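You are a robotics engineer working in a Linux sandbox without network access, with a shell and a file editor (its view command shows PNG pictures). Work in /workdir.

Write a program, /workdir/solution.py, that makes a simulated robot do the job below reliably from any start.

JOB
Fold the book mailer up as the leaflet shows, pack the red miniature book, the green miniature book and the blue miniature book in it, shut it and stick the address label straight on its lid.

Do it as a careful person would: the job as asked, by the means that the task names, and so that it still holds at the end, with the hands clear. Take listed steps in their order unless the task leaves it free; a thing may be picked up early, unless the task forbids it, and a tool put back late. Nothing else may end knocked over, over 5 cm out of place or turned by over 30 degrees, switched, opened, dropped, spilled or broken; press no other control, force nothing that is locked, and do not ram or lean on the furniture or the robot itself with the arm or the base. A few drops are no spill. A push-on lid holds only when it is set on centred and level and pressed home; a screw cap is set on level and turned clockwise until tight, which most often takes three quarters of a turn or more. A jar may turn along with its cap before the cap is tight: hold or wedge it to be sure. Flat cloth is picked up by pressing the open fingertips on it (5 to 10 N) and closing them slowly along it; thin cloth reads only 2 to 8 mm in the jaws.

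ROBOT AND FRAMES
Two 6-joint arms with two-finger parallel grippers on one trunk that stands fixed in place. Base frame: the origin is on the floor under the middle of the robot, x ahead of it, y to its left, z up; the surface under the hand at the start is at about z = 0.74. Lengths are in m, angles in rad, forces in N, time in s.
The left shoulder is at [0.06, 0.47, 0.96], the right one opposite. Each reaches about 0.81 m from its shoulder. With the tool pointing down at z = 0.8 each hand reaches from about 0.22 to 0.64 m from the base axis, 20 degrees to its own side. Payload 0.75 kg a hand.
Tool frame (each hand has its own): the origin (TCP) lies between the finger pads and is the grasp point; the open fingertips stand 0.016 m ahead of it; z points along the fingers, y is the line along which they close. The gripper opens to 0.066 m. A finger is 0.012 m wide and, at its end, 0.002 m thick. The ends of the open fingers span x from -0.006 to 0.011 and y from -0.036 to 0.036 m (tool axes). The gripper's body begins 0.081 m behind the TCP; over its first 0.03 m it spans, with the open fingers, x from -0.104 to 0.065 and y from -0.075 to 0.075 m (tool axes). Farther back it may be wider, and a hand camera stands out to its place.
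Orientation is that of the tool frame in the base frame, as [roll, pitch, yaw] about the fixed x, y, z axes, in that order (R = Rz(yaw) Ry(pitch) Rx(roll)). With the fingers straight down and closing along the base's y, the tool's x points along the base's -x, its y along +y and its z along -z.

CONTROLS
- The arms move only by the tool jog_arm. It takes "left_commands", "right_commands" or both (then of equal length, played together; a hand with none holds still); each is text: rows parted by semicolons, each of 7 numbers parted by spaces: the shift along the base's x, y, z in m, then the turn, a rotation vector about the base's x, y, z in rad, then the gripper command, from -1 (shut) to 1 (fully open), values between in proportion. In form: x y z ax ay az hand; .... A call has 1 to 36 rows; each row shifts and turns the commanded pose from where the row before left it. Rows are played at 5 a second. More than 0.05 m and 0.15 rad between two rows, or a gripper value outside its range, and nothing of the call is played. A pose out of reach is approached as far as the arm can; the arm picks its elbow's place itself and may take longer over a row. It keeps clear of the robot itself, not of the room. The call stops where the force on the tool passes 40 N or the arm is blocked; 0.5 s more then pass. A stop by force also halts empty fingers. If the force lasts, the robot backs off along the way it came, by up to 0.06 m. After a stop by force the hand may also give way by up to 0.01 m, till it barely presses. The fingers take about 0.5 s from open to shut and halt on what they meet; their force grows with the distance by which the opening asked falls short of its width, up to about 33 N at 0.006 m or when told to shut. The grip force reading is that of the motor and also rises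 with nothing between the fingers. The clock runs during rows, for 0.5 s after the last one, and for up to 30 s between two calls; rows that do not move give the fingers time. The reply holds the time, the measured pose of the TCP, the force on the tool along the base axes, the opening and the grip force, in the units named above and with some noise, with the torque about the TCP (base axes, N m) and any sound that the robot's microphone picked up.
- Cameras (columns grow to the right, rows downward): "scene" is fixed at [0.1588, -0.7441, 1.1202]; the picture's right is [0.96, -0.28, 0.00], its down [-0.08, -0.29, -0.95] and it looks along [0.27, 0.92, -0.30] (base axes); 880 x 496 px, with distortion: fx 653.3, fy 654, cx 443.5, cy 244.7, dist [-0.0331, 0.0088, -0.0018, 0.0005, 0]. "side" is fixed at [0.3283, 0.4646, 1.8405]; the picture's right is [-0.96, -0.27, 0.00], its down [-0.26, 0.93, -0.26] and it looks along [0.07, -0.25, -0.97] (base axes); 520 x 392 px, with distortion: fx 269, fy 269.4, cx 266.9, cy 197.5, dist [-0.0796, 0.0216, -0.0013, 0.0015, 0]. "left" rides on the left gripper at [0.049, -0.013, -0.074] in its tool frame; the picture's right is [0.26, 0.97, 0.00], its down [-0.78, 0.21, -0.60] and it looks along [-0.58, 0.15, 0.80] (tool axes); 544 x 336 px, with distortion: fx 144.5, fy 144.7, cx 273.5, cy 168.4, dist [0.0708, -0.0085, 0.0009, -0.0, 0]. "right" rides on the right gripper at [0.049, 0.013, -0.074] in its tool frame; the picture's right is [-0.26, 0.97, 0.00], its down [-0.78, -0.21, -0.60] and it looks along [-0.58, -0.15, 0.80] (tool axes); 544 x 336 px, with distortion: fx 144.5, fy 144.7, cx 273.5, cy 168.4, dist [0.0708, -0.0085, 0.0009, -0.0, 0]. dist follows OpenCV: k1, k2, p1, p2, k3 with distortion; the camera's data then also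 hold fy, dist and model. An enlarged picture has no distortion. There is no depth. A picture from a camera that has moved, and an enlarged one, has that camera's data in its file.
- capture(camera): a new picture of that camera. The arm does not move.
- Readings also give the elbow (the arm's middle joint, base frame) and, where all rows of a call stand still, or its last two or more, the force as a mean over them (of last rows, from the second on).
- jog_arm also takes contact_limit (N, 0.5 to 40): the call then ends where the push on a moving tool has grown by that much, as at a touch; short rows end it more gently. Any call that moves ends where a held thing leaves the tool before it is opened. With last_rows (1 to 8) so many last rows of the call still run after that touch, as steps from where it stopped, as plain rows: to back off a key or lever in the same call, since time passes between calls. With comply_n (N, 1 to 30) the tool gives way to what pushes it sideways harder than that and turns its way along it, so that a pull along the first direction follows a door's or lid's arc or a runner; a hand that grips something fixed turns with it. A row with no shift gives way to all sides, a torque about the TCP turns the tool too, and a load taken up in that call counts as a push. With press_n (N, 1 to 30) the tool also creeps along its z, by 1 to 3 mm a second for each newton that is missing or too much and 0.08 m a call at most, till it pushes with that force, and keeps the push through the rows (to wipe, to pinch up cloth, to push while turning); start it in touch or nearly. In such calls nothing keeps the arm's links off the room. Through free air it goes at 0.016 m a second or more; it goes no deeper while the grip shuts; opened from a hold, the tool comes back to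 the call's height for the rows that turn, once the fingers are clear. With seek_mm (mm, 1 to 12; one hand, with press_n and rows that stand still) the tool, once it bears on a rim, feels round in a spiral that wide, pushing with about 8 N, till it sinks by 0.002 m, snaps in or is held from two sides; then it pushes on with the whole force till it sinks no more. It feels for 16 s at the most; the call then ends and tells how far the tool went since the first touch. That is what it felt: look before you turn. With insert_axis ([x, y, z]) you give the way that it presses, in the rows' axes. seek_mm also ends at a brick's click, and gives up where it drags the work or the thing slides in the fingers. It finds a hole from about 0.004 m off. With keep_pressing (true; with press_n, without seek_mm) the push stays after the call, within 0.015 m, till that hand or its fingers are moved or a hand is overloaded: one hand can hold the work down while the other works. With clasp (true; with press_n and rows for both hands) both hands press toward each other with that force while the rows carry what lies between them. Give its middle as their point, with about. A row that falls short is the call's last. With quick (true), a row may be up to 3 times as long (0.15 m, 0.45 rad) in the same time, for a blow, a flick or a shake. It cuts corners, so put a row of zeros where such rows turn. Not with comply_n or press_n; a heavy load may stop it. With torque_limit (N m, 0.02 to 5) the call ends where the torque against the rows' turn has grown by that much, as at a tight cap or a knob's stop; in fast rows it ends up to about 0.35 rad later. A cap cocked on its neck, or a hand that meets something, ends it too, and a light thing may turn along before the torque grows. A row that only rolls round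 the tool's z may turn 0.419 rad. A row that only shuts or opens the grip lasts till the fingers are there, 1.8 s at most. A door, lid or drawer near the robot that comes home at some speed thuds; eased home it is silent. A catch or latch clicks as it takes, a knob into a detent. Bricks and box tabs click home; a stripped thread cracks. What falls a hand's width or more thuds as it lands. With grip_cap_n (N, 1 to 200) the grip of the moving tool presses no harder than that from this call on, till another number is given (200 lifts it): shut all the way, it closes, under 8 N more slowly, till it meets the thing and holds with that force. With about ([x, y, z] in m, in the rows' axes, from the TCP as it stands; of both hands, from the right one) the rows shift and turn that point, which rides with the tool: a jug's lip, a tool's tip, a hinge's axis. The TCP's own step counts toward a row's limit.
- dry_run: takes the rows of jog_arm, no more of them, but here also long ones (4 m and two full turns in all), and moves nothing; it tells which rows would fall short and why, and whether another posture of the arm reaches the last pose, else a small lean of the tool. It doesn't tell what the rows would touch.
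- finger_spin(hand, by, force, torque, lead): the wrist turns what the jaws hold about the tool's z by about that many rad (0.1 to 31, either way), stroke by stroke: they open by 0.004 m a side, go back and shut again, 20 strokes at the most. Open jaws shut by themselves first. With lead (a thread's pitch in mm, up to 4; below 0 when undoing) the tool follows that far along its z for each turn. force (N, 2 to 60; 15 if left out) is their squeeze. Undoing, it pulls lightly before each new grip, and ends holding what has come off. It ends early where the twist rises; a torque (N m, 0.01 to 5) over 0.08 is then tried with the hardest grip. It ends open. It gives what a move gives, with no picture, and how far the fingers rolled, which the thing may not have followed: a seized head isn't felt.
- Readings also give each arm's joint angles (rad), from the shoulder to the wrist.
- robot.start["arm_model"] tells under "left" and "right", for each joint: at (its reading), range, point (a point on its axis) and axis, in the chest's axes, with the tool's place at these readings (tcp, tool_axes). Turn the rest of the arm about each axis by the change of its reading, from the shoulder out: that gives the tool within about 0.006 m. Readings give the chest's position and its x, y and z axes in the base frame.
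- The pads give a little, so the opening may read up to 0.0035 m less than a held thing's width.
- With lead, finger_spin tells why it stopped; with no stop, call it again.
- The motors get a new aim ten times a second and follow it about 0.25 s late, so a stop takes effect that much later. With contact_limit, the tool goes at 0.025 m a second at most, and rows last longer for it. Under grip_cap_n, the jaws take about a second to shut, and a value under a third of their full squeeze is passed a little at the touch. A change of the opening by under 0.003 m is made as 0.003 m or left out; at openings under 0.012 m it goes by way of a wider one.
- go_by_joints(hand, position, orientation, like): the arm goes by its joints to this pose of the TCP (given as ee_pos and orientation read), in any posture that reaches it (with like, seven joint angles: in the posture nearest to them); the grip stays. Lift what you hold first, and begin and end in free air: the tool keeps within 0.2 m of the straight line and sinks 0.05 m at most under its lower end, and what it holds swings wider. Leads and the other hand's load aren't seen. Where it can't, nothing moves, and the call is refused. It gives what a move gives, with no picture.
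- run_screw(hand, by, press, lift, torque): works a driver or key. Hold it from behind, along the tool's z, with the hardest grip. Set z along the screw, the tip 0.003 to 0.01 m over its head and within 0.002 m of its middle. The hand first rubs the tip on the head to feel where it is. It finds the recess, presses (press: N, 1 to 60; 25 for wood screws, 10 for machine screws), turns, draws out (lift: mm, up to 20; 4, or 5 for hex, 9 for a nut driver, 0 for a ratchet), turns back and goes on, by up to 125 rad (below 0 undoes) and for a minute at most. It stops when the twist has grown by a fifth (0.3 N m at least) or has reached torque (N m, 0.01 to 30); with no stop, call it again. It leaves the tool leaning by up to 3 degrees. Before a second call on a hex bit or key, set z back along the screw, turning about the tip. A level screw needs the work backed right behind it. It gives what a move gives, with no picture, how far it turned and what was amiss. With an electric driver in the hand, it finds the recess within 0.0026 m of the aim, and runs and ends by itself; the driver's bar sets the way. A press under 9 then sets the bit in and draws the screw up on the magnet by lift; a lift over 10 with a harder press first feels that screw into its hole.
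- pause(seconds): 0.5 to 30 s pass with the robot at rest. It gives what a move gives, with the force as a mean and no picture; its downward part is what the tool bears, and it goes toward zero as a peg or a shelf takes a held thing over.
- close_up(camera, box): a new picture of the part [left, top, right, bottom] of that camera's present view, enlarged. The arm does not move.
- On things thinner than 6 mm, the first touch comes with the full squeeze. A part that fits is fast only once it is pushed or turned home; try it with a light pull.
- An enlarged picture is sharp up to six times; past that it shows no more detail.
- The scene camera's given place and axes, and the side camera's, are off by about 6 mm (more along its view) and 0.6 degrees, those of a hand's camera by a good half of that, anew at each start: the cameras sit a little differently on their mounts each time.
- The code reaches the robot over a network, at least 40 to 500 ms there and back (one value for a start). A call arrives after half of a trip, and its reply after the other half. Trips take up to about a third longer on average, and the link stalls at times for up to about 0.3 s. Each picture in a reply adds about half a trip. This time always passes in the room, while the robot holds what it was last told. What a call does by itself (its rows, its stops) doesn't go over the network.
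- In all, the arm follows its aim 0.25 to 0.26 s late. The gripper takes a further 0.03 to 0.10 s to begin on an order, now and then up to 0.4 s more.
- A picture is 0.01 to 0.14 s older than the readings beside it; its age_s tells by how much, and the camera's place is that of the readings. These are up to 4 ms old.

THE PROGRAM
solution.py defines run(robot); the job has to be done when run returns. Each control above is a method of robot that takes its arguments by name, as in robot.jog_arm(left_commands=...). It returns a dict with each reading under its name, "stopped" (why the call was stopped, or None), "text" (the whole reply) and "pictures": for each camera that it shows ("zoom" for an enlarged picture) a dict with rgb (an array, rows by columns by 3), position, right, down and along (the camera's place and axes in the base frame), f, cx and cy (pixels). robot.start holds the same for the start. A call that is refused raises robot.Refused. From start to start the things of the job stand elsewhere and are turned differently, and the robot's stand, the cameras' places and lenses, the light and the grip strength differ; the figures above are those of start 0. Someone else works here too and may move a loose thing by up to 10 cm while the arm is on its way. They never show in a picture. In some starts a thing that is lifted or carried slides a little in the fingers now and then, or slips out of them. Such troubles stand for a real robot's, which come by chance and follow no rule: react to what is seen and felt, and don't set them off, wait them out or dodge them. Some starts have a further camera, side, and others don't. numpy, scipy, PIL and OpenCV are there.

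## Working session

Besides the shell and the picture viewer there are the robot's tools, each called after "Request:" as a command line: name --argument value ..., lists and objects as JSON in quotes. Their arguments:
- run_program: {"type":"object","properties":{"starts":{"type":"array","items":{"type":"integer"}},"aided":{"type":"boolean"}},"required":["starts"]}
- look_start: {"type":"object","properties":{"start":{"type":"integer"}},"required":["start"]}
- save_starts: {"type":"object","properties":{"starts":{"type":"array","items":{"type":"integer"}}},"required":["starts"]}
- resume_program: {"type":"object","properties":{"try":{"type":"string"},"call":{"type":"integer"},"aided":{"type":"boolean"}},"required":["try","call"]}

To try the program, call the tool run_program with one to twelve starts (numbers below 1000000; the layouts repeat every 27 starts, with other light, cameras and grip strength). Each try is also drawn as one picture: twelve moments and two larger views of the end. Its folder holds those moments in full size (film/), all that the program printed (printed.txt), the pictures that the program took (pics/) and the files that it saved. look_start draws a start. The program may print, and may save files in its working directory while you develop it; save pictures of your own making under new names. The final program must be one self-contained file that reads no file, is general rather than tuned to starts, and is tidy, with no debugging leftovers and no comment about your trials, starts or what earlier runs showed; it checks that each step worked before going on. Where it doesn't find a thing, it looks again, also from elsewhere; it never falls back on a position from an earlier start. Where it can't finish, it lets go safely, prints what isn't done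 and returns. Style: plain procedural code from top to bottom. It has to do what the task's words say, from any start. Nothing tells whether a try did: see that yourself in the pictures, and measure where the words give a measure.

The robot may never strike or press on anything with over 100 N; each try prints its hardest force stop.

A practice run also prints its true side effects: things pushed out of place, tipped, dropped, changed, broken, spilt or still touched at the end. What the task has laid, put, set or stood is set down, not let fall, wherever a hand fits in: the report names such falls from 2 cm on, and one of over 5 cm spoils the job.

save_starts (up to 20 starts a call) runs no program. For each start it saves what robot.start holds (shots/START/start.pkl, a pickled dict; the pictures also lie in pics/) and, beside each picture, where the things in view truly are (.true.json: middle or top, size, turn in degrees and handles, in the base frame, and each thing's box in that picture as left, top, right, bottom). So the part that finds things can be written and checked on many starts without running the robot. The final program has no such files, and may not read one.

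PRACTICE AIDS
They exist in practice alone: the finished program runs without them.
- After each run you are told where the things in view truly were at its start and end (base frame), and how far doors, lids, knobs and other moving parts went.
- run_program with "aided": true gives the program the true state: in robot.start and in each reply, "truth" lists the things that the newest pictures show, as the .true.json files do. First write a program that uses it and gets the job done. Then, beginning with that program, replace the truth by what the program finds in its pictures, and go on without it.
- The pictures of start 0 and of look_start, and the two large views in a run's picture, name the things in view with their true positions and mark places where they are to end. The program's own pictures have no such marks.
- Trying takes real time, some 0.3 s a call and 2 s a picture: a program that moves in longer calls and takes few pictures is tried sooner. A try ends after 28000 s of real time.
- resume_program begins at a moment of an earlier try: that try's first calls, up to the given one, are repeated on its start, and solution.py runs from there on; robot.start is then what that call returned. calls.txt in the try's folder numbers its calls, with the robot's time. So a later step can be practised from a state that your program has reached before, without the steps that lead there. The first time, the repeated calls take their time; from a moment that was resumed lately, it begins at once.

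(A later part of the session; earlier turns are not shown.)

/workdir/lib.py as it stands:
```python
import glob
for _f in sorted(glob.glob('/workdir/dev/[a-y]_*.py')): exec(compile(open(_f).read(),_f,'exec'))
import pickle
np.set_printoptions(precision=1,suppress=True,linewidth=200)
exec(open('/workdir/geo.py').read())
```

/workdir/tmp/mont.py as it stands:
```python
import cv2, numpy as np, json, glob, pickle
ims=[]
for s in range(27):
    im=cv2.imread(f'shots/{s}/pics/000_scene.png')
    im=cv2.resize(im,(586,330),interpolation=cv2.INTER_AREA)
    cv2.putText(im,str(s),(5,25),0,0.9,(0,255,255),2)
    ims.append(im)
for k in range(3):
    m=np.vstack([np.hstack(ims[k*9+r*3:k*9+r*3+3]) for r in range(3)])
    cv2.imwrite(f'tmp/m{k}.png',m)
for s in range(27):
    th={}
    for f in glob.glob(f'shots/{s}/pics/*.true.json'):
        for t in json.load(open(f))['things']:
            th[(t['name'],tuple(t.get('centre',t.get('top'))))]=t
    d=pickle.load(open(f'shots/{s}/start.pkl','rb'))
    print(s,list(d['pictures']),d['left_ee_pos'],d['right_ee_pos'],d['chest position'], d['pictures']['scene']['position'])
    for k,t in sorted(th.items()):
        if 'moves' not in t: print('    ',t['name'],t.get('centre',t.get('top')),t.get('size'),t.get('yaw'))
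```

```bash
cd /workdir && ls exp tmp && for f in e27 e28 e29 e30 e31 e32 e33; do echo "#### $f"; cat exp/$f.py; done
```

```text
exp:
e1.py
e10.py
e11.py
e12.py
e13.py
e14.py
e15.py
e16.py
e17.py
e18.py
e19.py
e2.py
e20.py
e21.py
e22.py
e23.py
e24.py
e25.py
e26.py
e27.py
e28.py
e29.py
e3.py
e30.py
e31.py
e32.py
e33.py
e4.py
e5.py
e6.py
e7.py
e8.py
e9.py

tmp:
a.png
b.png
books.py
cal.pkl
cal.py
cal2.py
d0.png
d1.png
d2.png
d3.png
d4.png
d5.png
d6.png
feas.py
fr.py
gather.py
geo.py
kin.py
l.txt
lab1.py
lab2.py
lay.py
loc.py
m0.png
m1.png
m2.png
mont.py
o1
o2
pnp.py
r.txt
rec.py
rect_raw.png
s0.png
s1.png
s1.py
s10.png
s11.png
s12.png
s13.png
s14.png
s16.png
s17.png
s18.png
s19.png
s2.png
s2.py
s20.png
s21.png
s22.png
s23.png
s24.png
s25.png
s3.png
s3.py
s4.png
s4.py
s5.png
s5.py
s6.png
s6.py
s7.png
s7.py
s8.png
s8.py
s9.png
s9.py
shots_all.pkl
stages.pkl
stiff.py
sv.py
top.py
view.py
#### e27
def run(robot):
    robot=begin(robot); h='left'
    go({'right':pose('right',(230,-40,150),pointing(180,20,-60),56)[:3]})
    go({h:pose(h,(150,-40,150),pointing(120,20,120),66)[:3]})
    for k,(x,y,yaw) in enumerate([(.586,.341,4),(.572,.448,7),(.559,.555,10)]):
        depth=10 if k<2 else 7
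        take_book(h,np.array([x,y,.768]),np.radians(yaw),depth)
        u=(-28,28,0)[k]
        lay_book(h,u,depth)
        if k<2: push_book(h,u,u/28*58)
        move(h,in_mailer(h,0,100,S['grip'][h]/MM),speed=.15)
        cheat(h,tag='book'); books_in_box(); checkpoint('book%d'%k)
    limit_grip(h,200); checkpoint('packed')
#### e28
def run(robot):
    robot=begin(robot)
    set_wing('left'); assume(left_wing=90); cheat(tag='set')
    checkpoint('tuck')
    shut_lid('left'); assume(lid=90,tuck=90)
    unload('right',rise=50); cheat('left',tag='end')
    checkpoint('shut')
#### e29
def run(robot):
    robot=begin(robot); take_readings(robot.start); S['grip']={'left':0,'right':0}
    cheat(); print(tip('left'),tip('right'),jaws('left'),jaws('right'),S['reply']['left_wrist_force'],S['reply']['right_wrist_force'])
    zoom_at('scene',(0,20,130),0.2); look('right'); look('left')
#### e30
def run(robot):
    robot=begin(robot)
    look('scene')
    look('scene',(330,360,500,456))
    look('scene',(610,230,780,326))
    look('scene',(680,200,850,296))
    for t in S.get('truth',[]):
        if 'label' in t['name'] or 'goal' in t['name']: print(t)
    park('left')
    go({'right':(np.array([.30,-.26,.88]),pointing(0,35,0),OPEN)})
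    look('right')
    for t in S.get('truth',[]):
        if 'label' in t['name'] or 'goal' in t['name']: print(t)
    go({'right':(np.array([.34,-.16,.83]),pointing(-90,35,0),OPEN)})
    look('right')
    checkpoint('seen')
#### e31
def lab(tag,x=None):
    if MOCK: return
    p,R=true_pose('right',S['q']['right']); x=p+R@TIP if x is None else x
    pic=S['pic0']['scene']; P,Q=camera_pose(pic); c=(x+[.02,.01,0]-P)@Q; m=pixels(pic,c); w=.085*pic['f']/c[2]; h=w*496/880
    m=np.clip(m,[w,h],[880-w,496-h]); look('scene',[m[0]-w,m[1]-h,m[0]+w,m[1]+h])
    o,B=own_side('right')
    print(tag,tip('right'),'%.1f'%jaws('right'),[(B.T@(t['centre']-o)*1000,round(t['yaw']-np.degrees(S['box'][2]),1),t['tilt']) for t in S['truth'] if 'address' in t['name']])
def seel(tag):
    look('left'); o,B=own_side('right')
    print(tag,tip('right'),[(B.T@(t['centre']-o)*1000,round(t['yaw']-np.degrees(S['box'][2]),1),t['tilt']) for t in S.get('truth',[]) if 'address' in t['name']])
def run(robot):
    robot=begin(robot); h='right'
    c=np.array([.358,-.263,.815]); yaw=-94; B=about_z(np.radians(yaw))
    f=c+B@[0,.047,0]; S['things']['feeder']=dict(place=np.r_[f[:2],np.radians(yaw)],size=np.array([.12,.11,.075]))
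    S['things']['label']=dict(place=np.r_[c[:2],np.radians(yaw)],size=np.array([.06,.08,.075]))
    R=pointing(yaw+90+86,90-12,90); x=c+B@[.021,-.034,0]
    def at(back=0,up=0,gap=24,R=R): return x-back*MM*R[:,2]+up*MM*UP-R@TIP,R,gap*MM,FREE
    go({h:at(45)[:3]},True)
    move(h,at(0),speed=.04); settle([h]); lab('in')
    move(h,at(0,0,8),*[at(0,0,0)]*3); lab('shut')
    move(h,at(0,30,0),speed=.03); move(h,at(0,60,0),speed=.08); lab('60')
    del S['things']['label']
    def on(height,gap=0,u=21,pitch=14):
        A=pointing(176,90-pitch,90); return pose(h,(u+5,-33,height),A,gap,lower_finger(A))
    S['load'][h]=np.array([[-40,0,35,45]])*MM
    go({h:on(125)[:3]})
    S['load'][h]=np.zeros((0,4))
    def press(u,v,height,force=0): return pose('left',(-u,v,height),pointing(150,28,60),0,0,(0,0,-force))
    go({'left':press(-40,30,120)[:3]})
    move(h,on(105)); settle([h]); seel('above'); lab('above')
    checkpoint('above')
    move(h,on(92),speed=.02); seel('92')
    move(h,on(84),speed=.02); seel('84'); lab('84')
    move('left',press(3,32,80),press(3,32,66),press(3,32,65,8),speed=.05); seel('press'); lab('press')
    checkpoint('pressed')
    move(h,*[on(84,12)]*3); seel('open')
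    move(h,on(84,12,35),speed=.02); seel('35')
    move(h,on(84,12,60),speed=.02); seel('60'); lab('60')
    unload('left',rise=40); seel('off')
    checkpoint('off')
#### e32
def seel(tag):
    look('left'); o,B=own_side('right')
    print(tag,[t for t in S.get('truth',[]) if 'address' in t['name'] or t['name'] in('book mailer lid',)])
def run(robot):
    robot=begin(robot); h='left'
    park('right')
    def at(v,height,gap,force=0): return pose(h,(-11,v,height),pointing(90,14,180),gap,0,(0,0,-force))
    go({h:at(35,90,40)[:3]},True); seel('before')
    for gap in (38,0):
        poses=[]
        for v in np.linspace(35,-33,6): poses+=[at(v,72,gap),at(v,64,gap),at(v,64,gap,10),at(v,64,gap,10),at(v,64,gap),at(v,72,gap)]
        move(h,*poses,at(-33,90,gap),speed=.06); seel('dabbed')
    go({h:at(0,130,66)[:3]}); seel('end')
    park(h); look('scene',(330,230,500,326))
    checkpoint('done')
#### e33
def run(robot):
    robot=begin(robot); t0=time.process_time()
    survey(robot); keep_pics(robot.start); print('cpu',time.process_time()-t0)
    D=[]
    def shot(h):
        pic=look(h); D.append((pic,[t for t in S['truth'] if 'mailer' not in t['name']]))
    m=[t for t in robot.start['truth']+S['truth'] if t['name']=='book mailer'][0]
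    print('box',S['box']*[1000,1000,57.296],m['centre'],m['yaw'])
    checkpoint('cal')
    go({'right':(np.array([.32,-.30,1.0]),pointing(0,5,0),OPEN)}); shot('right')
    for x,lean in ((.35,8),(.50,15)):
        go({'left':(np.array([x,.44,.98]),pointing(0,lean,0),OPEN)}); shot('left')
    T={tuple(t['centre']):t for _,L in D for t in L+robot.start['truth'] if t['name'] in('miniature book','address label')}
    for c,t in T.items():
        if t['name']=='address label':
            go({'right':(np.array(c)+[0,0,.07],pointing(0,0,0),OPEN)}); shot('right')
        else:
            top=np.array(c)+[0,0,.008]; R=book_grip('left',top,np.radians(t['yaw']))
            go({'left':(top+.06*UP-R@TIP,R,OPEN)}); shot('left')
    pickle.dump(dict(D=D,cal=S['cal'],mount=S['mount'],model=S['model'],sights=S['sights'],box=S['box']),open('things.pkl','wb'))
```

```bash
cd /workdir && for f in e17 e18 e19 e20 e21 e22 e23 e24 e25 e26; do echo "#### $f"; cat exp/$f.py; done; echo; echo MOCK; cat mock.py; echo GEO; cat geo.py
```

```text
#### e17
def run(robot):
    robot=begin(robot)
    raise_front('left'); cheat(tag='front'); checkpoint('front')
    crease_back('right'); checkpoint('walls')
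#### e18
def run(robot):
    robot=begin(robot)
    crease_back('right'); checkpoint('walls')
#### e19
def run(robot):
    robot=begin(robot)
    steady_back('right'); assume(back=90); unload('left',rise=80); cheat('right',tag='pinched'); checkpoint('held')
    fold_back_ear('left'); assume(left_back_ear=88); cheat(tag='back ear')
    fold_front_ear('left'); assume(left_front_ear=88); cheat(tag='front ear'); checkpoint('ears')
    raise_flap('left'); cheat(tag='raised'); checkpoint('raised')
    roll_flap('left'); checkpoint('left')
#### e20
def run(robot):
    robot=begin(robot)
    let_go('right'); cheat(tag='free')
    go({'right': pose('right', (160, -10, 110), pointing(180, 30, 90), 50)[:3]})
    steady_back('right'); assume(back=90,left_outer=0,left_top=0,left_inner=0); cheat('right',tag='back held'); checkpoint('held')
    roll_flap('left'); checkpoint('left')
#### e21
def run(robot):
    robot=begin(robot)
    raise_flap('left'); cheat(tag='raised'); checkpoint('raised')
    roll_flap('left'); checkpoint('rolled')
    let_go('right'); out=steady_back('right'); cheat(tag='back')
    seat_tab('left'); checkpoint('seated')
    move('right',*out,speed=.08); limit_grip('left',200); let_go('left',36,80); cheat(tag='free'); checkpoint('left')
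#### e22
def run(robot):
    robot=begin(robot)
    hand='left'
    def at(h,gap,f=0,u=100.3): return pose(hand,(u,-24,h),pointing(180,3,-90),gap,0,push=(0,0,-f))
    def show(t): cheat(tag=t); print('      ',tip(hand),S['reply'][hand+'_finger_gap'],S['reply'][hand+'_finger_force'],box_frame()[1].T@felt(hand))
    show('start')
    move(hand,at(25,0)); move(hand,*[at(25,13)]*3,at(34,13),at(34,13),*[at(34,7.5)]*4); show('regrip')
    move(hand,at(34,7.5,8),at(28,7.5,8),at(28,7.5,8),speed=.02); show('a')
    move(hand,at(20,7.5,8),at(20,7.5,8),speed=.02); show('b')
    move(hand,at(10,7.5,8),at(10,7.5,8),speed=.02); show('c')
    checkpoint('pressed')
    zoom_at('scene',(-100,0,35),0.08)
    zoom_at('left',(-100,25,55),0.04)
#### e23
def run(robot):
    robot=begin(robot)
    def at(h,gap,f=0): return pose('left',(100,-20,h),pointing(180,3,-90),gap,0,push=(0,0,-f))
    go({'left':at(90,36)[:3]},True); move('left',at(25,36),*[at(25,0)]*4,at(25,0,15),speed=.08); cheat(tag='held')
    A=pointing(150,30,-30)
    def fing(v,h=56,f=0): return pose('right',(-10,v,h),A,0,0,push=(0,f,0))
    A=pointing(180,35,0)
    def fing(v,h=56,f=0): return pose('right',(30,v,h),A,0,0,push=(0,f,0))
    go({'right':fing(-36,100)[:3]},True); move('right',fing(-36),fing(-46,56,-2),fing(-50,56,-3)); cheat(tag='out'); print(tip('right'),box_frame()[1].T@felt('right'))
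    move('right',fing(-56,56,-4),fing(-56,56,-4)); cheat(tag='out2'); print(tip('right'),box_frame()[1].T@felt('right'))
    move('right',fing(-36),fing(-36,100)); cheat(tag='off')
    move('right',fing(-75,100),fing(-75),fing(-56,56,2),fing(-54,56,4),fing(-54,56,4),speed=.08); cheat(tag='in'); print(tip('right'),box_frame()[1].T@felt('right'))
    move('right',fing(-75),fing(-75,100),speed=.08); cheat(tag='off')
#### e24
def run(robot):
    robot=begin(robot); h='right'
    let_go(h); lagq(h)
    go({h: pose(h, (170, 0, 120), pointing(180, 30, 0), 56)[:3]}); lagq(h)
    go({h: pose(h, (154, 66, 76), facing(pointing(180, 38)[:, 2], (0, -1, 0)), 56)[:3]}); lagq(h)
#### e25
def run(robot):
    robot=begin(robot)
    carry('left',np.array([.37,.08,-np.pi/2])); cheat(tag='carried')
    roll_flap('right'); close_wall('right'); seat_tab('right',False); cheat(tag='free'); checkpoint('right')
#### e26
def run(robot):
    robot=begin(robot)
    hand,holder='right','left'; outer=lower_finger(pointing(180, 30, 90))
    def at(u, height, lean=30): return pose(hand, (u, -28, height), pointing(180, lean, 90), 66, outer)
    go({hand: at(248, 90)[:3]})
    move(holder, on_front(holder), on_front(holder, 60, v=-48.5), speed=0.06)
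    cheat('right',tag='lifted'); look('scene'); lagq(holder)
    for t in S['truth']:
        if 'wall' in t['name']: print(t['name'][12:],np.array(t['centre'])*1000)
    move(hand, at(246, 10), at(240, 5), speed=0.08); lagq(hand); look('right')

MOCK
# python3 mock.py : runs solution.py kinematically; reports reach, wrist conditioning, clearances for each play()
import sys,traceback
G={'__name__':'sol'}; exec(compile(open('solution.py').read(),'solution.py','exec'),G); exec(open('geo.py').read(),G); globals().update(G)
FR=[]; V='-v' in sys.argv
def line():
    f=[x for x in traceback.extract_stack() if x.filename=='solution.py' and x.name not in('go','mv','<lambda>','move','settle')]
    return '%s:%d'%(f[-1].name,f[-1].lineno)
def fplay(tracks,**o):
    n=max(len(r) for r in tracks.values()); w={}
    def low(k,v): w[k]=min(w.get(k,(9,'')),v)
    for k in range(n):
        for h,rows in tracks.items():
            q,gap,push=rows[min(k,len(rows)-1)]
            low('jump '+h,(-np.abs(q-S['aim'][h]).max(),'')); low('wrist '+h,(abs(q[4]),''))
            S['aim'][h]=q; S['q'][h]=q.copy(); S['grip'][h]=gap; S['push'][h]=push; S['command'][h]=S['read'][h]=chain(h,q)[:2]; S['reply'][h+'_finger_gap']=max(gap,.004)
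            if k%2==0 or k==n-1:
                a,b=room_clear(h,q,gap); low('stand '+h,a); low('table '+h,b)
        if (k==n-1 or k%3==0 and all(r[0][2] is FREE for r in tracks.values())) and S.get('folds'):
            for h in HANDS:
                for name,v in panel_clear(h,S['q'][h],S['grip'][h],S['folds']).items(): low('card '+h,(v[1],name))
        if k%2==0 or k==n-1: low('hands',min(hands_clear(S['q'],S['grip']),hands_clear({h:S['q'][h]+levers(h,S['q'][h])@S['push'][h]/STIFFNESS for h in HANDS},S['grip'])))
    lim={'jump':-0.3,'wrist':0.25,'stand':0.025,'table':0.008,'hands':0.02,'card':0.004}
    bad=['%s %d %s'%(k,v[0]*(57.3 if k[0] in 'jw' else 1000),v[1]) for k,v in w.items() if v[0]<lim[k.split()[0]]]
    S['reply']['clock']+=n*0.2+0.8
    if bad or V: print(len(FR),line(),n,'; '.join(bad),*([h[0]+str(np.degrees(S['q'][h]).round().astype(int).tolist()) for h in tracks] if V else []))
    FR.append((line(),dict(S['q']),dict(S['grip']),dict(S.get('folds',{})),S['box'].copy()))
def fjump(h,q): S['aim'][h]=q; S['q'][h]=q.copy(); S['command'][h]=S['read'][h]=chain(h,q)[:2]
class Any(dict):
    def __missing__(s,k): return np.zeros(3) if 'force' in k and 'wrist' in k or 'moment' in k else 50.0
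class Rb:
    start=Any(); Refused=Exception
    def __getattr__(s,n): return lambda **k: Any(text='',stopped=None)
G.update(play=fplay,jump=fjump,settle=lambda *a,**k:None,look=lambda *a,**k:None,zoom_at=lambda *a,**k:None,angles=lambda *a,**k:Any(),checkpoint=lambda *a:None,MOCK=True)
if '-q' in sys.argv: G['print']=lambda *a,**k:None
try: G['run'](Rb())
except Exception: traceback.print_exc(limit=-3)
print('time',S['reply']['clock']-50)
pick=[int(a) for a in sys.argv[1:] if a.lstrip('-').isdigit()]
if pick:
    ims=[]
    for i in pick:
        S['box']=FR[i][4]; ims.append(draw(*FR[i][1:4]))
    cv2.imwrite('tmp/a.png',np.vstack(ims))
GEO
# hand geometry + clearances (dev only); needs lib.py exec'd
import itertools
def hand_boxes(hand,gap):
    g=gap/MM/2; cy=13*SIDE[hand]
    b={'rail':(-20,20,-77,77,-98,-73),'plate':(-33,33,-77,77,-98,-92),'cam':(44,65,cy-12,cy+12,-90,-68),'camarm':(20,60,cy-6,cy+6,-100,-85),
       'mount':(-112,-35,-25,25,-135,-96),'body':(-35,33,-40,40,-165,-98),'wrist':(-25,25,-32,32,-225,-165)}
    for s in (-1,1):
        for k,(z0,z1) in enumerate(((8,17),(0,8),(-10,0),(-20,-10),(-32,-20),(-45,-32),(-73,-45))):
            d=16-z0; y0,y1=g+0.087*(16-z1),g+min(26,1.5+0.466*d)
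            b['f%d%d'%(s,k)]=(max(-27,-1.3-0.42*d),min(28,8.7+0.32*d),*sorted((s*y0,s*y1)),z0,z1)
    return list(b),np.array(list(b.values())).reshape(-1,3,2)*MM
def finger_points(gap):
    g=gap/MM/2; P=[]
    for s in (-1,1):
        for z in np.r_[17,np.arange(14,-73,-3.)]:
            d=17-z
            for x in np.linspace(max(-27,-1.3-0.42*d),min(28,8.7+0.32*d),3):
                P+=[(x,s*(g+0.087*d),z),(x,s*(g+min(26,1.5+0.466*d)),z)]
    return np.array(P)*MM
_G=np.array([c for c in itertools.product((0,.25,.5,.75,1),repeat=3) if sum(x in(0,1) for x in c)>=2])
def hand_points(hand,gap):
    names,B=hand_boxes(hand,gap); k=[i for i,n in enumerate(names) if n[0]!='f']
    P=(B[k,None,:,0]+_G[None]*(B[k,None,:,1]-B[k,None,:,0])).reshape(-1,3); F=finger_points(gap)
    return np.r_[P,F],np.array([names[i] for i in k for _ in _G]+['finger']*len(F))
def sdf(P,B):
    d=np.maximum(B[None,:,:,0]-P[:,None],P[:,None]-B[None,:,:,1])
    return np.linalg.norm(np.maximum(d,0),axis=2)+np.minimum(d.max(2),0)
def world_points(hand,q,gap):
    p,R=true_pose(hand,q); P,n=hand_points(hand,gap); return p+P@R.T,n
def arm_line(hand,q):
    pts=chain(hand,q)[2]; return pts[2]+np.linspace(0,1,12)[:,None]*(pts[4]-pts[2])
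def hands_clear(q,gap):
    best=(9,'')
    for a,b in (HANDS,HANDS[::-1]):
        P,n=world_points(a,q[a],gap[a]); p,R=true_pose(b,q[b]); names,B=hand_boxes(b,gap[b])
        d=sdf((P-p)@R,B); i,j=np.unravel_index(d.argmin(),d.shape); best=min(best,(d[i,j],'%s %s-%s'%(a[0],n[i],names[j])))
        d=sdf((arm_line(a,q[a])-p)@R,B)-0.03; best=min(best,(d.min(),a[0]+' forearm'))
    return best
OBST={}
STAND=np.array([[[-.5,.17],[-.7,.7],[0,.83]]])
def room_clear(hand,q,gap):
    P,n=world_points(hand,q,gap); d=sdf(P,STAND)[:,0]; body=n!='finger'
    low=((P[body,2]-TABLE).min(),n[body][P[body,2].argmin()])
    for name,(x,y,yaw,a,b,h) in (OBST or {k:(*t['place'][:2],np.degrees(t['place'][2]),*t['size']) for k,t in S.get('things',{}).items() if k!='label'}).items():
        e=sdf((P-[x,y,TABLE])@about_z(np.radians(yaw)),np.array([[[-a/2,a/2],[-b/2,b/2],[0,h]]]))[:,0]; low=min(low,(e.min(),n[e.argmin()]+'-'+name))
    return (d.min(),n[d.argmin()]),low
def _grid(O):
    x,y=np.meshgrid(np.arange(O[:,0].min(),O[:,0].max(),.007),np.arange(O[:,1].min(),O[:,1].max(),.007)); P=np.c_[x.ravel(),y.ravel()]
    P=P[[cv2.pointPolygonTest((O/MM).astype('f4'),tuple(p/MM),False)>0 for p in P]]
    E=[a+(b-a)*f for a,b in zip(O,np.roll(O,-1,0)) for f in np.arange(0,1,.005/np.linalg.norm(b-a))]
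    P=np.r_[P,E]; return np.c_[P,0*P[:,0]]
GRID={k:_grid(p['outline']) for k,p in PANELS.items()}
def panel_clear(hand,q,gap,folds,only=None):
    """per panel: (distance of fingers, distance of body)"""
    p,Q=true_pose(hand,q); names,Bx=hand_boxes(hand,gap); fin=np.array([n[0]=='f' for n in names]); o,B=box_frame(); out={}
    for name,(R,t) in panel_frames(folds).items():
        if only is not None and name not in only: continue
        d=sdf(((GRID[name]@R.T+t)@B.T+o-p)@Q,Bx).min(0)-HALF; out[name]=(d[fin].min(),d[~fin].min())
    return out
def raised(f): return [k for k,(R,t) in panel_frames(f).items() if R[2,2]<0.999 or abs(t[2])>1e-4]
def draw(q,gap,folds,views=((-60,25),(-90,0),(0,0),(-90,89)),size=300,scale=700,centre=(0,0,.07)):
    o,B=box_frame(); faces=[]
    for name,(R,t) in panel_frames(folds).items():
        O=PANELS[name]['outline']; faces.append((np.c_[O,0*O[:,0]]@R.T+t,(110,170,215),0))
    for h in q:
        p,R=true_pose(h,q[h]); names,Bx=hand_boxes(h,gap[h]); col=(200,120,60) if h=='left' else (80,80,200)
        for b in Bx:
            for ax in range(3):
                for s in (0,1):
                    i,j=[k for k in range(3) if k!=ax]; C=np.zeros((4,3)); C[:,ax]=b[ax,s]; C[:,i]=b[i,[0,1,1,0]]; C[:,j]=b[j,[0,0,1,1]]
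                    faces.append(((p+C@R.T-o)@B,col,1))
    ims=[]
    for az,el in views:
        a,e=np.radians([az,el]); w=np.array([np.cos(a)*np.cos(e),np.sin(a)*np.cos(e),np.sin(e)]); r=np.array([-np.sin(a),np.cos(a),0]); u=np.cross(w,r)
        im=np.full((size,size,3),255,'u1')
        for F,col,k in sorted(faces,key=lambda f:(f[0]@w).mean()):
            X=np.round((np.c_[(F-centre)@r,-(F-centre)@u]*scale+size/2)*8).astype('i4'); ov=im.copy(); cv2.fillPoly(ov,[X],col,cv2.LINE_AA,3); im=cv2.addWeighted(ov,.55,im,.45,0); cv2.polylines(im,[X],True,(40,40,40),1,cv2.LINE_AA,3)
        ims.append(im)
    return np.hstack(ims)
def reach(hand,t):
    p,R=t[:2]; d=np.linalg.norm(p-0.2*R[:,2]-S['model'][hand]['point'][1])
    try: q=np.degrees(posture(hand,p,R)).round().astype(int).tolist()
    except Trouble: q=None
    return '%.3f %s'%(d,q)
def search(hand,gen,score,n=400,top=6,seed=0):
    rng=np.random.default_rng(seed); out=[]
    def ev(x):
        t=gen(*x)
        try: q=posture(hand,*t[:2])
        except Trouble: return None
        if np.linalg.norm(t[0]-0.2*t[1][:,2]-S['model'][hand]['point'][1])>0.585 or q[4]<0.3 or abs(q[5])>2.8: return None
        a,b=room_clear(hand,q,t[2]); return min(score(q,t[2]),a[0]-0.012,b[0]+0.01),q
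    lo,hi=np.array(gen.range,float).T
    for i in range(n):
        x=rng.uniform(lo,hi) if i<n*.6 or not out else np.clip(sorted(out,key=lambda o:-o[0])[rng.integers(min(5,len(out)))][1]+rng.normal(size=len(lo))*(hi-lo)*.07,lo,hi)
        r=ev(x.round())
        if r: out.append((r[0],x.round(),r[1]))
    for s,x,q in sorted(out,key=lambda o:-o[0])[:top]: print('%.0f'%(s*1000),x.astype(int).tolist(),np.degrees(q).round().astype(int).tolist())
def clear_of(hand,q,gap,foldsets,skip=()):
    return min(min(v) for f in foldsets for k,v in panel_clear(hand,q,gap,f,raised(f)).items() if k not in skip)
def versus(hand,q,gap,others):
    return min(hands_clear({hand:q,OTHER[hand]:posture(OTHER[hand],*t[:2])},{hand:gap,OTHER[hand]:t[2]})[0] for t in others)
def parts_clear(hand,q,gap,folds,finger=0,touch=()):
    """least clearance (m, what) to the card; the working finger (0: both) may touch the named panels"""
    p,Q=true_pose(hand,q); names,Bx=hand_boxes(hand,gap); o,B=box_frame(); best=(9,'')
    work=np.array([n[0]=='f' and (finger==0 or (n[1]=='-')==(finger*SIDE[hand]<0)) for n in names]); fin=np.array([n[0]=='f' for n in names]); up=raised(folds)
    for name,(R,t) in panel_frames(folds).items():
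        d=sdf(((GRID[name]@R.T+t)@B.T+o-p)@Q,Bx).min(0)-HALF
        if name in touch: d[work]=9
        if name not in up: d[fin]=9
        best=min(best,(d.min(),names[d.argmin()]+'/'+name))
    return best
def own(hand,f):
    sw=(lambda k:k) if hand=='right' else (lambda k:k.replace('right','X').replace('left','right').replace('X','left'))
    return {sw(k):v for k,v in f.items()} if isinstance(f,dict) else [sw(k) for k in f]
def rate(hand,steps,other=None):
    """steps: (pose, folds, finger, touch) in own-side names; other: pose(s) of the other hand"""
    worst=(9,''); q=None; oq=[(posture(OTHER[hand],*t[:2]),t[2]) for t in other or []]
    for k,(t,f,fin,touch) in enumerate(steps):
        try: q=posture(hand,*t[:2])
        except Trouble: return (-1,'reach %d'%k),None
        a,b=room_clear(hand,q,t[2]); c=parts_clear(hand,q,t[2],own(hand,f),fin,own(hand,touch))
        L=[(a[0]-0.015,'stand '+a[1]),(b[0],'low '+b[1]),c,(0.6-np.linalg.norm(t[0]-0.2*t[1][:,2]-S['model'][hand]['point'][1]),'far'),((q[4]-0.25)*0.15,'wrist'),((2.95-abs(q[5]))*0.1,'twist'),((1.75-abs(q[3]))*0.1,'roll')]
        for qq,g in oq: d=hands_clear({hand:q,OTHER[hand]:qq},{hand:t[2],OTHER[hand]:g}); L.append((d[0]-0.015,d[1]))
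        m=min(L); worst=min(worst,(m[0],'%s @%d'%(m[1],k)))
    return worst,q
def best(hands,gen,ranges,n=250,top=3,seed=0,other=None):
    rng=np.random.default_rng(seed); lo,hi=np.array(ranges,float).T; out=[]
    for i in range(n):
        x=rng.uniform(lo,hi) if i<n*.35 else np.clip(out[rng.integers(min(4,len(out)))][1]+rng.normal(size=len(lo))*(hi-lo)*(.12 if i<n*.7 else .05),lo,hi)
        x=x.round(); w=(9,'')
        for h in hands:
            r,q=rate(h,gen(h,*x),other(OTHER[h]) if other else None); w=min(w,(r[0],h[0]+' '+r[1]))
            if out and len(out)>4 and w[0]<out[4][0][0]: break
        out.append((w,x)); out.sort(key=lambda o:-o[0][0])
    for w,x in out[:top]: print('%.0f'%(w[0]*1000),w[1],x.astype(int).tolist())
    return out[0][1]
```

```bash
cd /workdir && cat tmp/rec.py; echo ------; cat tmp/feas.py; echo -----; cat tmp/sv.py; echo ----; cat tmp/view.py; cat mont.py; ls runs/077_start4; cat runs/077_start4/printed.txt
```

```text
# record stage poses in box coordinates
exec(open('/workdir/lib.py').read()); exec(open('dev/z_dev.py').read()); MOCK=True
S.update(pickle.load(open('runs/008_start15/ck_cal.pkl','rb')))
for h in HANDS: S['cal'][h]=np.zeros(18)
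S.update(push={h:FREE for h in HANDS},reset=set(),unsure=set(),load={h:np.zeros((0,4)) for h in HANDS},things={},folds={})
class Any(dict):
    def __missing__(s,k): return np.zeros(3) if 'wrist' in k else 0.004
S['reply']=Any()
REC=[]; LAST={}
def note(h,t):
    o,B=box_frame(); REC.append((h,B.T@(t[0]-o),B.T@t[1],t[2] if len(t)>2 else S['grip'][h])); LAST[h]=t
    if len(t)>2: S['grip'][h]=t[2]
def move(h,*poses,**k):
    for t in poses: note(h,t)
def go(T,exact=False):
    for h,t in T.items(): note(h,t)
def withdraw(h,by,speed=0): p,R=LAST[h][:2]; note(h,(p-by*MM*R[:,2],R,S['grip'][h]))
def let_go(h,gap=36,by=60): S['grip'][h]=gap*MM; withdraw(h,by)
def unload(*hs,rise=18):
    for h in hs:
        if h in LAST: p,R=LAST[h][:2]; note(h,(p+rise*MM*UP,R,S['grip'][h]))
def follow(h,path,a,b,*x,**k): move(h,*[path(t) for t in np.linspace(a,b+8,6)]); return True
settle=limit_grip=lagq=lambda *a,**k:None
_print=print; print=lambda *a,**k:None
felt=lambda h:FREE
OUT={}
def stage(name,fn,folds):
    S['box']=np.array([.38,.04,-np.pi/2]); S['folds']=dict(folds); REC.clear(); LAST.clear(); fn(); OUT[name]=(list(REC),dict(folds))
W=dict(back=80,front=83)
for h in HANDS:
    o=OTHER[h]; done={o+' outer':90,o+' top':90,o+' inner':90,o+' back ear':90,o+' front ear':90} if h=='right' else {}
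    stage('back '+h,lambda:raise_back(h),{})
    stage('front '+h,lambda:raise_front(h),dict(back=34))
    stage('crease '+h,lambda:crease_back(h),dict(back=34,front=83))
    stage('ears '+h,lambda:(steady_front(o),fold_ear(h,'back'),fold_ear(h,'front')),{**W,**done})
    stage('raise '+h,lambda:(steady_front(o),raise_flap(h)),{**W,**done})
    stage('roll '+h,lambda:(steady_front(o),roll_flap(h),close_wall(h),seat_tab(h,h=='left')),{**W,**done,h+' outer':50,h+' top':40})
    B_={**dict(back=90,front=90,lid=3,tuck=0),**{s+' '+n:90 for s in HANDS for n in ('outer','top','inner','back ear','front ear')}}
    stage('wing '+h,lambda:(steady_front(o,-20),fold_wing(h),let_go(o),set_wing(h)),B_)
    stage('tuck '+h,lambda:(press_wall(o),crease_tuck(h)),B_)
    stage('shut '+h,lambda:(press_wall(o),shut_lid(h)),B_)
stage('pack',lambda:[(lay_book('left',u,10),push_book('left',u,u*2)) for u in (-28,28)],B_)
pickle.dump(OUT,open('tmp/stages.pkl','wb')); _print({k:len(v[0]) for k,v in OUT.items()})
for h in HANDS: _print(h,(S['model'][h]['point']*1000).round(1).tolist(),S['model'][h]['axis'].round(2).tolist(),np.degrees(S['model'][h]['at']).round(1),S['model'][h]['tcp'],S['model'][h]['tool'].round(2).tolist())
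------
exec(open('/workdir/lib.py').read()); import json,sys
S.update(pickle.load(open('runs/008_start15/ck_cal.pkl','rb')))
OUT=pickle.load(open('tmp/stages.pkl','rb'))
def ease(hand,p,R):
    sh=S['model'][hand]['point'][1]; z=R[...,2]; w=p-.2*z-sh; D=np.linalg.norm(w,axis=-1); L1,L2=.306,.3
    rad=unit(w*[1,1,0]); el=np.arcsin(w[...,2]/D)+np.arccos(np.clip((L1**2+D**2-L2**2)/(2*L1*D),-1,1))
    E=L1*(np.cos(el)[...,None]*rad+np.sin(el)[...,None]*UP); f=unit(w-E)
    bend=np.degrees(np.arccos((f*z).sum(-1))); n=unit(cross(f,z)); tw=np.degrees(np.arccos(np.clip((n*R[...,1]).sum(-1),-1,1)))
    return dict(far=.59-D,shoulder=(68-(78.7-np.degrees(el)))*.004,wrist=(bend-12)*.002,twist=(172-tw)*.002)
def things(n):
    T={}
    for f in glob.glob('shots/%d/pics/*.true.json'%n):
        for t in json.load(open(f))['things']:
            if 'centre' in t: T[(t['name'],tuple(t['centre']))]=t
    T=list(T.values()); L=[t for t in T if t['name']=='address label'][0]; K=sorted([t for t in T if t['name']=='miniature book'],key=lambda t:tuple(t['centre']))
    yaw=np.radians(L['yaw']); c=np.array(L['centre']); out={'feeder':dict(place=np.r_[(c+about_z(yaw)@[0,.043,0])[:2],yaw],size=np.array([.12,.118,.075])),'label':dict(place=np.r_[c[:2],yaw],size=np.array([.06,.08,.076]))}
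    C=np.array([t['centre'][:2] for t in K]); d=np.linalg.svd(C-C.mean(0))[2][0]
    out['board']=dict(place=np.r_[C.mean(0),np.arctan2(d[1],d[0])+np.pi/2],size=np.array([.12,.32,.012]))
    for i,t in enumerate(K): out['book%d'%i]=dict(place=np.r_[t['centre'][:2],np.radians(t['yaw'])],size=np.array([.054,.078,.028]))
    m=[t for t in T if t['name']=='book mailer'][0]
    return out,np.r_[m['centre'][:2],np.radians(m['yaw'])]
PL=np.stack(np.meshgrid(np.arange(.30,.481,.01),np.arange(-.1,.221,.01),np.radians(np.arange(-125,-54,5)),indexing='ij'),-1).reshape(-1,3)
Bs=Rotation.from_euler('z',PL[:,2:]).as_matrix(); Os=np.c_[PL[:,:2],np.full(len(PL),TABLE+HALF)]
def stage_points(name):
    rec,folds=OUT[name]; P=[]
    for h,p,R,gap in rec:
        f=FINGER_BALLS+[0,gap/2,0,0]; L=np.r_[f,f*[1,-1,1,1],HAND_BALLS]; P.append(np.c_[p+L[:,:3]@R.T,L[:,3]])
    P=np.concatenate(P); P=P[P[:,2]-P[:,3]<.11]; P=P[np.unique((P/.012).round(),axis=0,return_index=True)[1]]
    C=np.concatenate([np.c_[PANELS[k]['outline'],0*PANELS[k]['outline'][:,0]]@R.T+t for k,(R,t) in panel_frames(folds).items()]+[np.c_[np.outer(np.linspace(0,1,8),a)+np.outer(np.linspace(1,0,8),b),np.zeros(8)]@R.T+t for k,(R,t) in panel_frames(folds).items() for a,b in zip(PANELS[k]['outline'],np.roll(PANELS[k]['outline'],-1,0))])
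    C=C[np.unique((C/.012).round(),axis=0,return_index=True)[1]]
    return P,C
def free(name):
    rec,folds=OUT[name]; m={}
    for h,p,R,gap in rec:
        for k,v in ease(h,Os+Bs@p,Bs@R).items(): m[h[0]+' '+k]=np.minimum(m.get(h[0]+' '+k,9),v)
    P,C=stage_points(name); W=np.einsum('nij,kj->nki',Bs,P[:,:3])+Os[:,None]
    m['stand']=(to_thing(W,ROBOT_STAND)-P[:,3]).min(1)-.012
    return m
def obst(name,T,sel):
    P,C=stage_points(name); W=np.einsum('nij,kj->nki',Bs[sel],P[:,:3])+Os[sel,None]; V=np.einsum('nij,kj->nki',Bs[sel],C)+Os[sel,None]; m={}
    for k,t in T.items(): m['h-'+k]=(to_thing(W,t)-P[:,3]).min(1); m['c-'+k]=to_thing(V,t).min(1)
    return m
def show(x): return '%3.0f %3.0f %4.0f'%(x[0]*1000,x[1]*1000,np.degrees(x[2]))
if __name__=='__main__':
  TH=[things(n)[0] for n in range(27)]
  for name in OUT:
    m=free(name); tot=np.min(list(m.values()),0); i=tot.argmax(); ok=tot>0
    print('%-13s best %.0f at %s'%(name,tot[i]*1000,show(PL[i])),sorted(m,key=lambda k:m[k][i])[:3],'ok x %.2f..%.2f y %.2f..%.2f yaw %.0f..%.0f'%(*np.c_[PL[ok].min(0),PL[ok].max(0)].ravel()*[1,1,1,1,57.3,57.3],) if ok.any() else '')
    sel=tot>min(-.01,tot[i]-.02); res=[]
    for T in TH:
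        o=obst(name,T,sel); t=np.minimum(tot[sel],np.min(list(o.values()),0)); res.append(t.max()*1000)
    print('      ',' '.join('%3.0f'%r for r in res))
-----
exec(open('/workdir/lib.py').read()); import sys
d=pickle.load(open(sys.argv[1]+'/things.pkl','rb')); S.update(d)
ims=[]
for i in map(int,sys.argv[2:]):
    s=d['sights'][i]; pic=s['pic']; im=pic['rgb'][...,::-1].copy()
    c=(OUTLINE[0]-s['p'])@s['R']; x=pixels(pic,c)[c[:,2]>.3*np.linalg.norm(c,axis=1)]
    for a in x: cv2.circle(im,tuple((a*4).round().astype(int)),2,(255,0,255),-1,cv2.LINE_AA,2)
    cv2.putText(im,'%d %s'%(i,pic['camera']),(4,16),0,.5,(0,255,255),1); ims.append(cv2.resize(im,(544,336)))
while len(ims)%3: ims.append(ims[0]*0)
cv2.imwrite('tmp/a.png',np.vstack([np.hstack(ims[i:i+3]) for i in range(0,len(ims),3)]))
----
exec(open('/workdir/lib.py').read())
import sys
S.update(pickle.load(open('runs/073_start15/ck_seen.pkl','rb')))
A=pickle.load(open('tmp/shots_all.pkl','rb'))
ims=[]
for i in map(int,sys.argv[1:]):
    run,pic,(box,folds)=A[i]; im=pic['rgb'][...,::-1].copy(); p,R=camera_pose(pic); o,B=box_frame(box)
    for name,(r,t) in panel_frames(folds).items():
        O=PANELS[name]['outline']; O=np.c_[O,0*O[:,0]]
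        E=np.concatenate([a+(b-a)*np.linspace(0,1,12)[:,None] for a,b in zip(O,np.roll(O,-1,0))])
        c=((E@r.T+t)@B.T+o-p)@R; x=pixels(pic,c)[c[:,2]>0.3*np.linalg.norm(c,axis=1)]
        for a in x: cv2.circle(im,tuple((a*4).round().astype(int)),2,(255,0,255),-1,cv2.LINE_AA,2)
    cv2.putText(im,'%d r%s %s'%(i,run,pic['camera']),(4,16),0,.5,(0,255,255),1); ims.append(cv2.resize(im,None,fx=.75,fy=.75,interpolation=cv2.INTER_AREA))
while len(ims)%4: ims.append(ims[0]*0)
cv2.imwrite('tmp/a.png',np.vstack([np.hstack(ims[i:i+4]) for i in range(0,len(ims),4)]))
import cv2,sys,numpy as np
# usage: mont.py cols width files...
cols=int(sys.argv[1]); W=int(sys.argv[2]); fs=sys.argv[3:]
ims=[]
for f in fs:
    im=cv2.imread(f); im=cv2.resize(im,(W,int(W*im.shape[0]/im.shape[1])),interpolation=cv2.INTER_AREA if W<im.shape[1] else cv2.INTER_CUBIC)
    cv2.putText(im,f.split('/')[-1][:-4],(4,16),0,0.5,(0,255,255),1); ims.append(im)
H=max(i.shape[0] for i in ims)
ims=[np.vstack([i,np.zeros((H-i.shape[0],W,3),'u1')]) for i in ims]
while len(ims)%cols: ims.append(np.zeros((H,W,3),'u1'))
cv2.imwrite('tmp/a.png',np.vstack([np.hstack(ims[i:i+cols]) for i in range(0,len(ims),cols)]))
calls.txt
ck_cal.pkl
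film
film.png
pics
printed.txt
solution.py
things.pkl
[373, 418, 327, 217, 373, 146, 300, 153, 191, 257, 162, 137, 294, 322, 323] [ 0.9  0.2  1.2 17.2  0.6  2.3  1.   7.2 31.  49.7 16.9  1.4  1.3 23.2  1.5]
cpu 11.862215956
box [378.6 -22.5 -88.7] [0.381, -0.025, 0.741] -89.0
CK cal call 26 t 46.3
```

```bash
cd /workdir && python3 tmp/sv.py runs/077_start4 0 3 4 7 8 9 10 13 14
```

```text
(no output)
```

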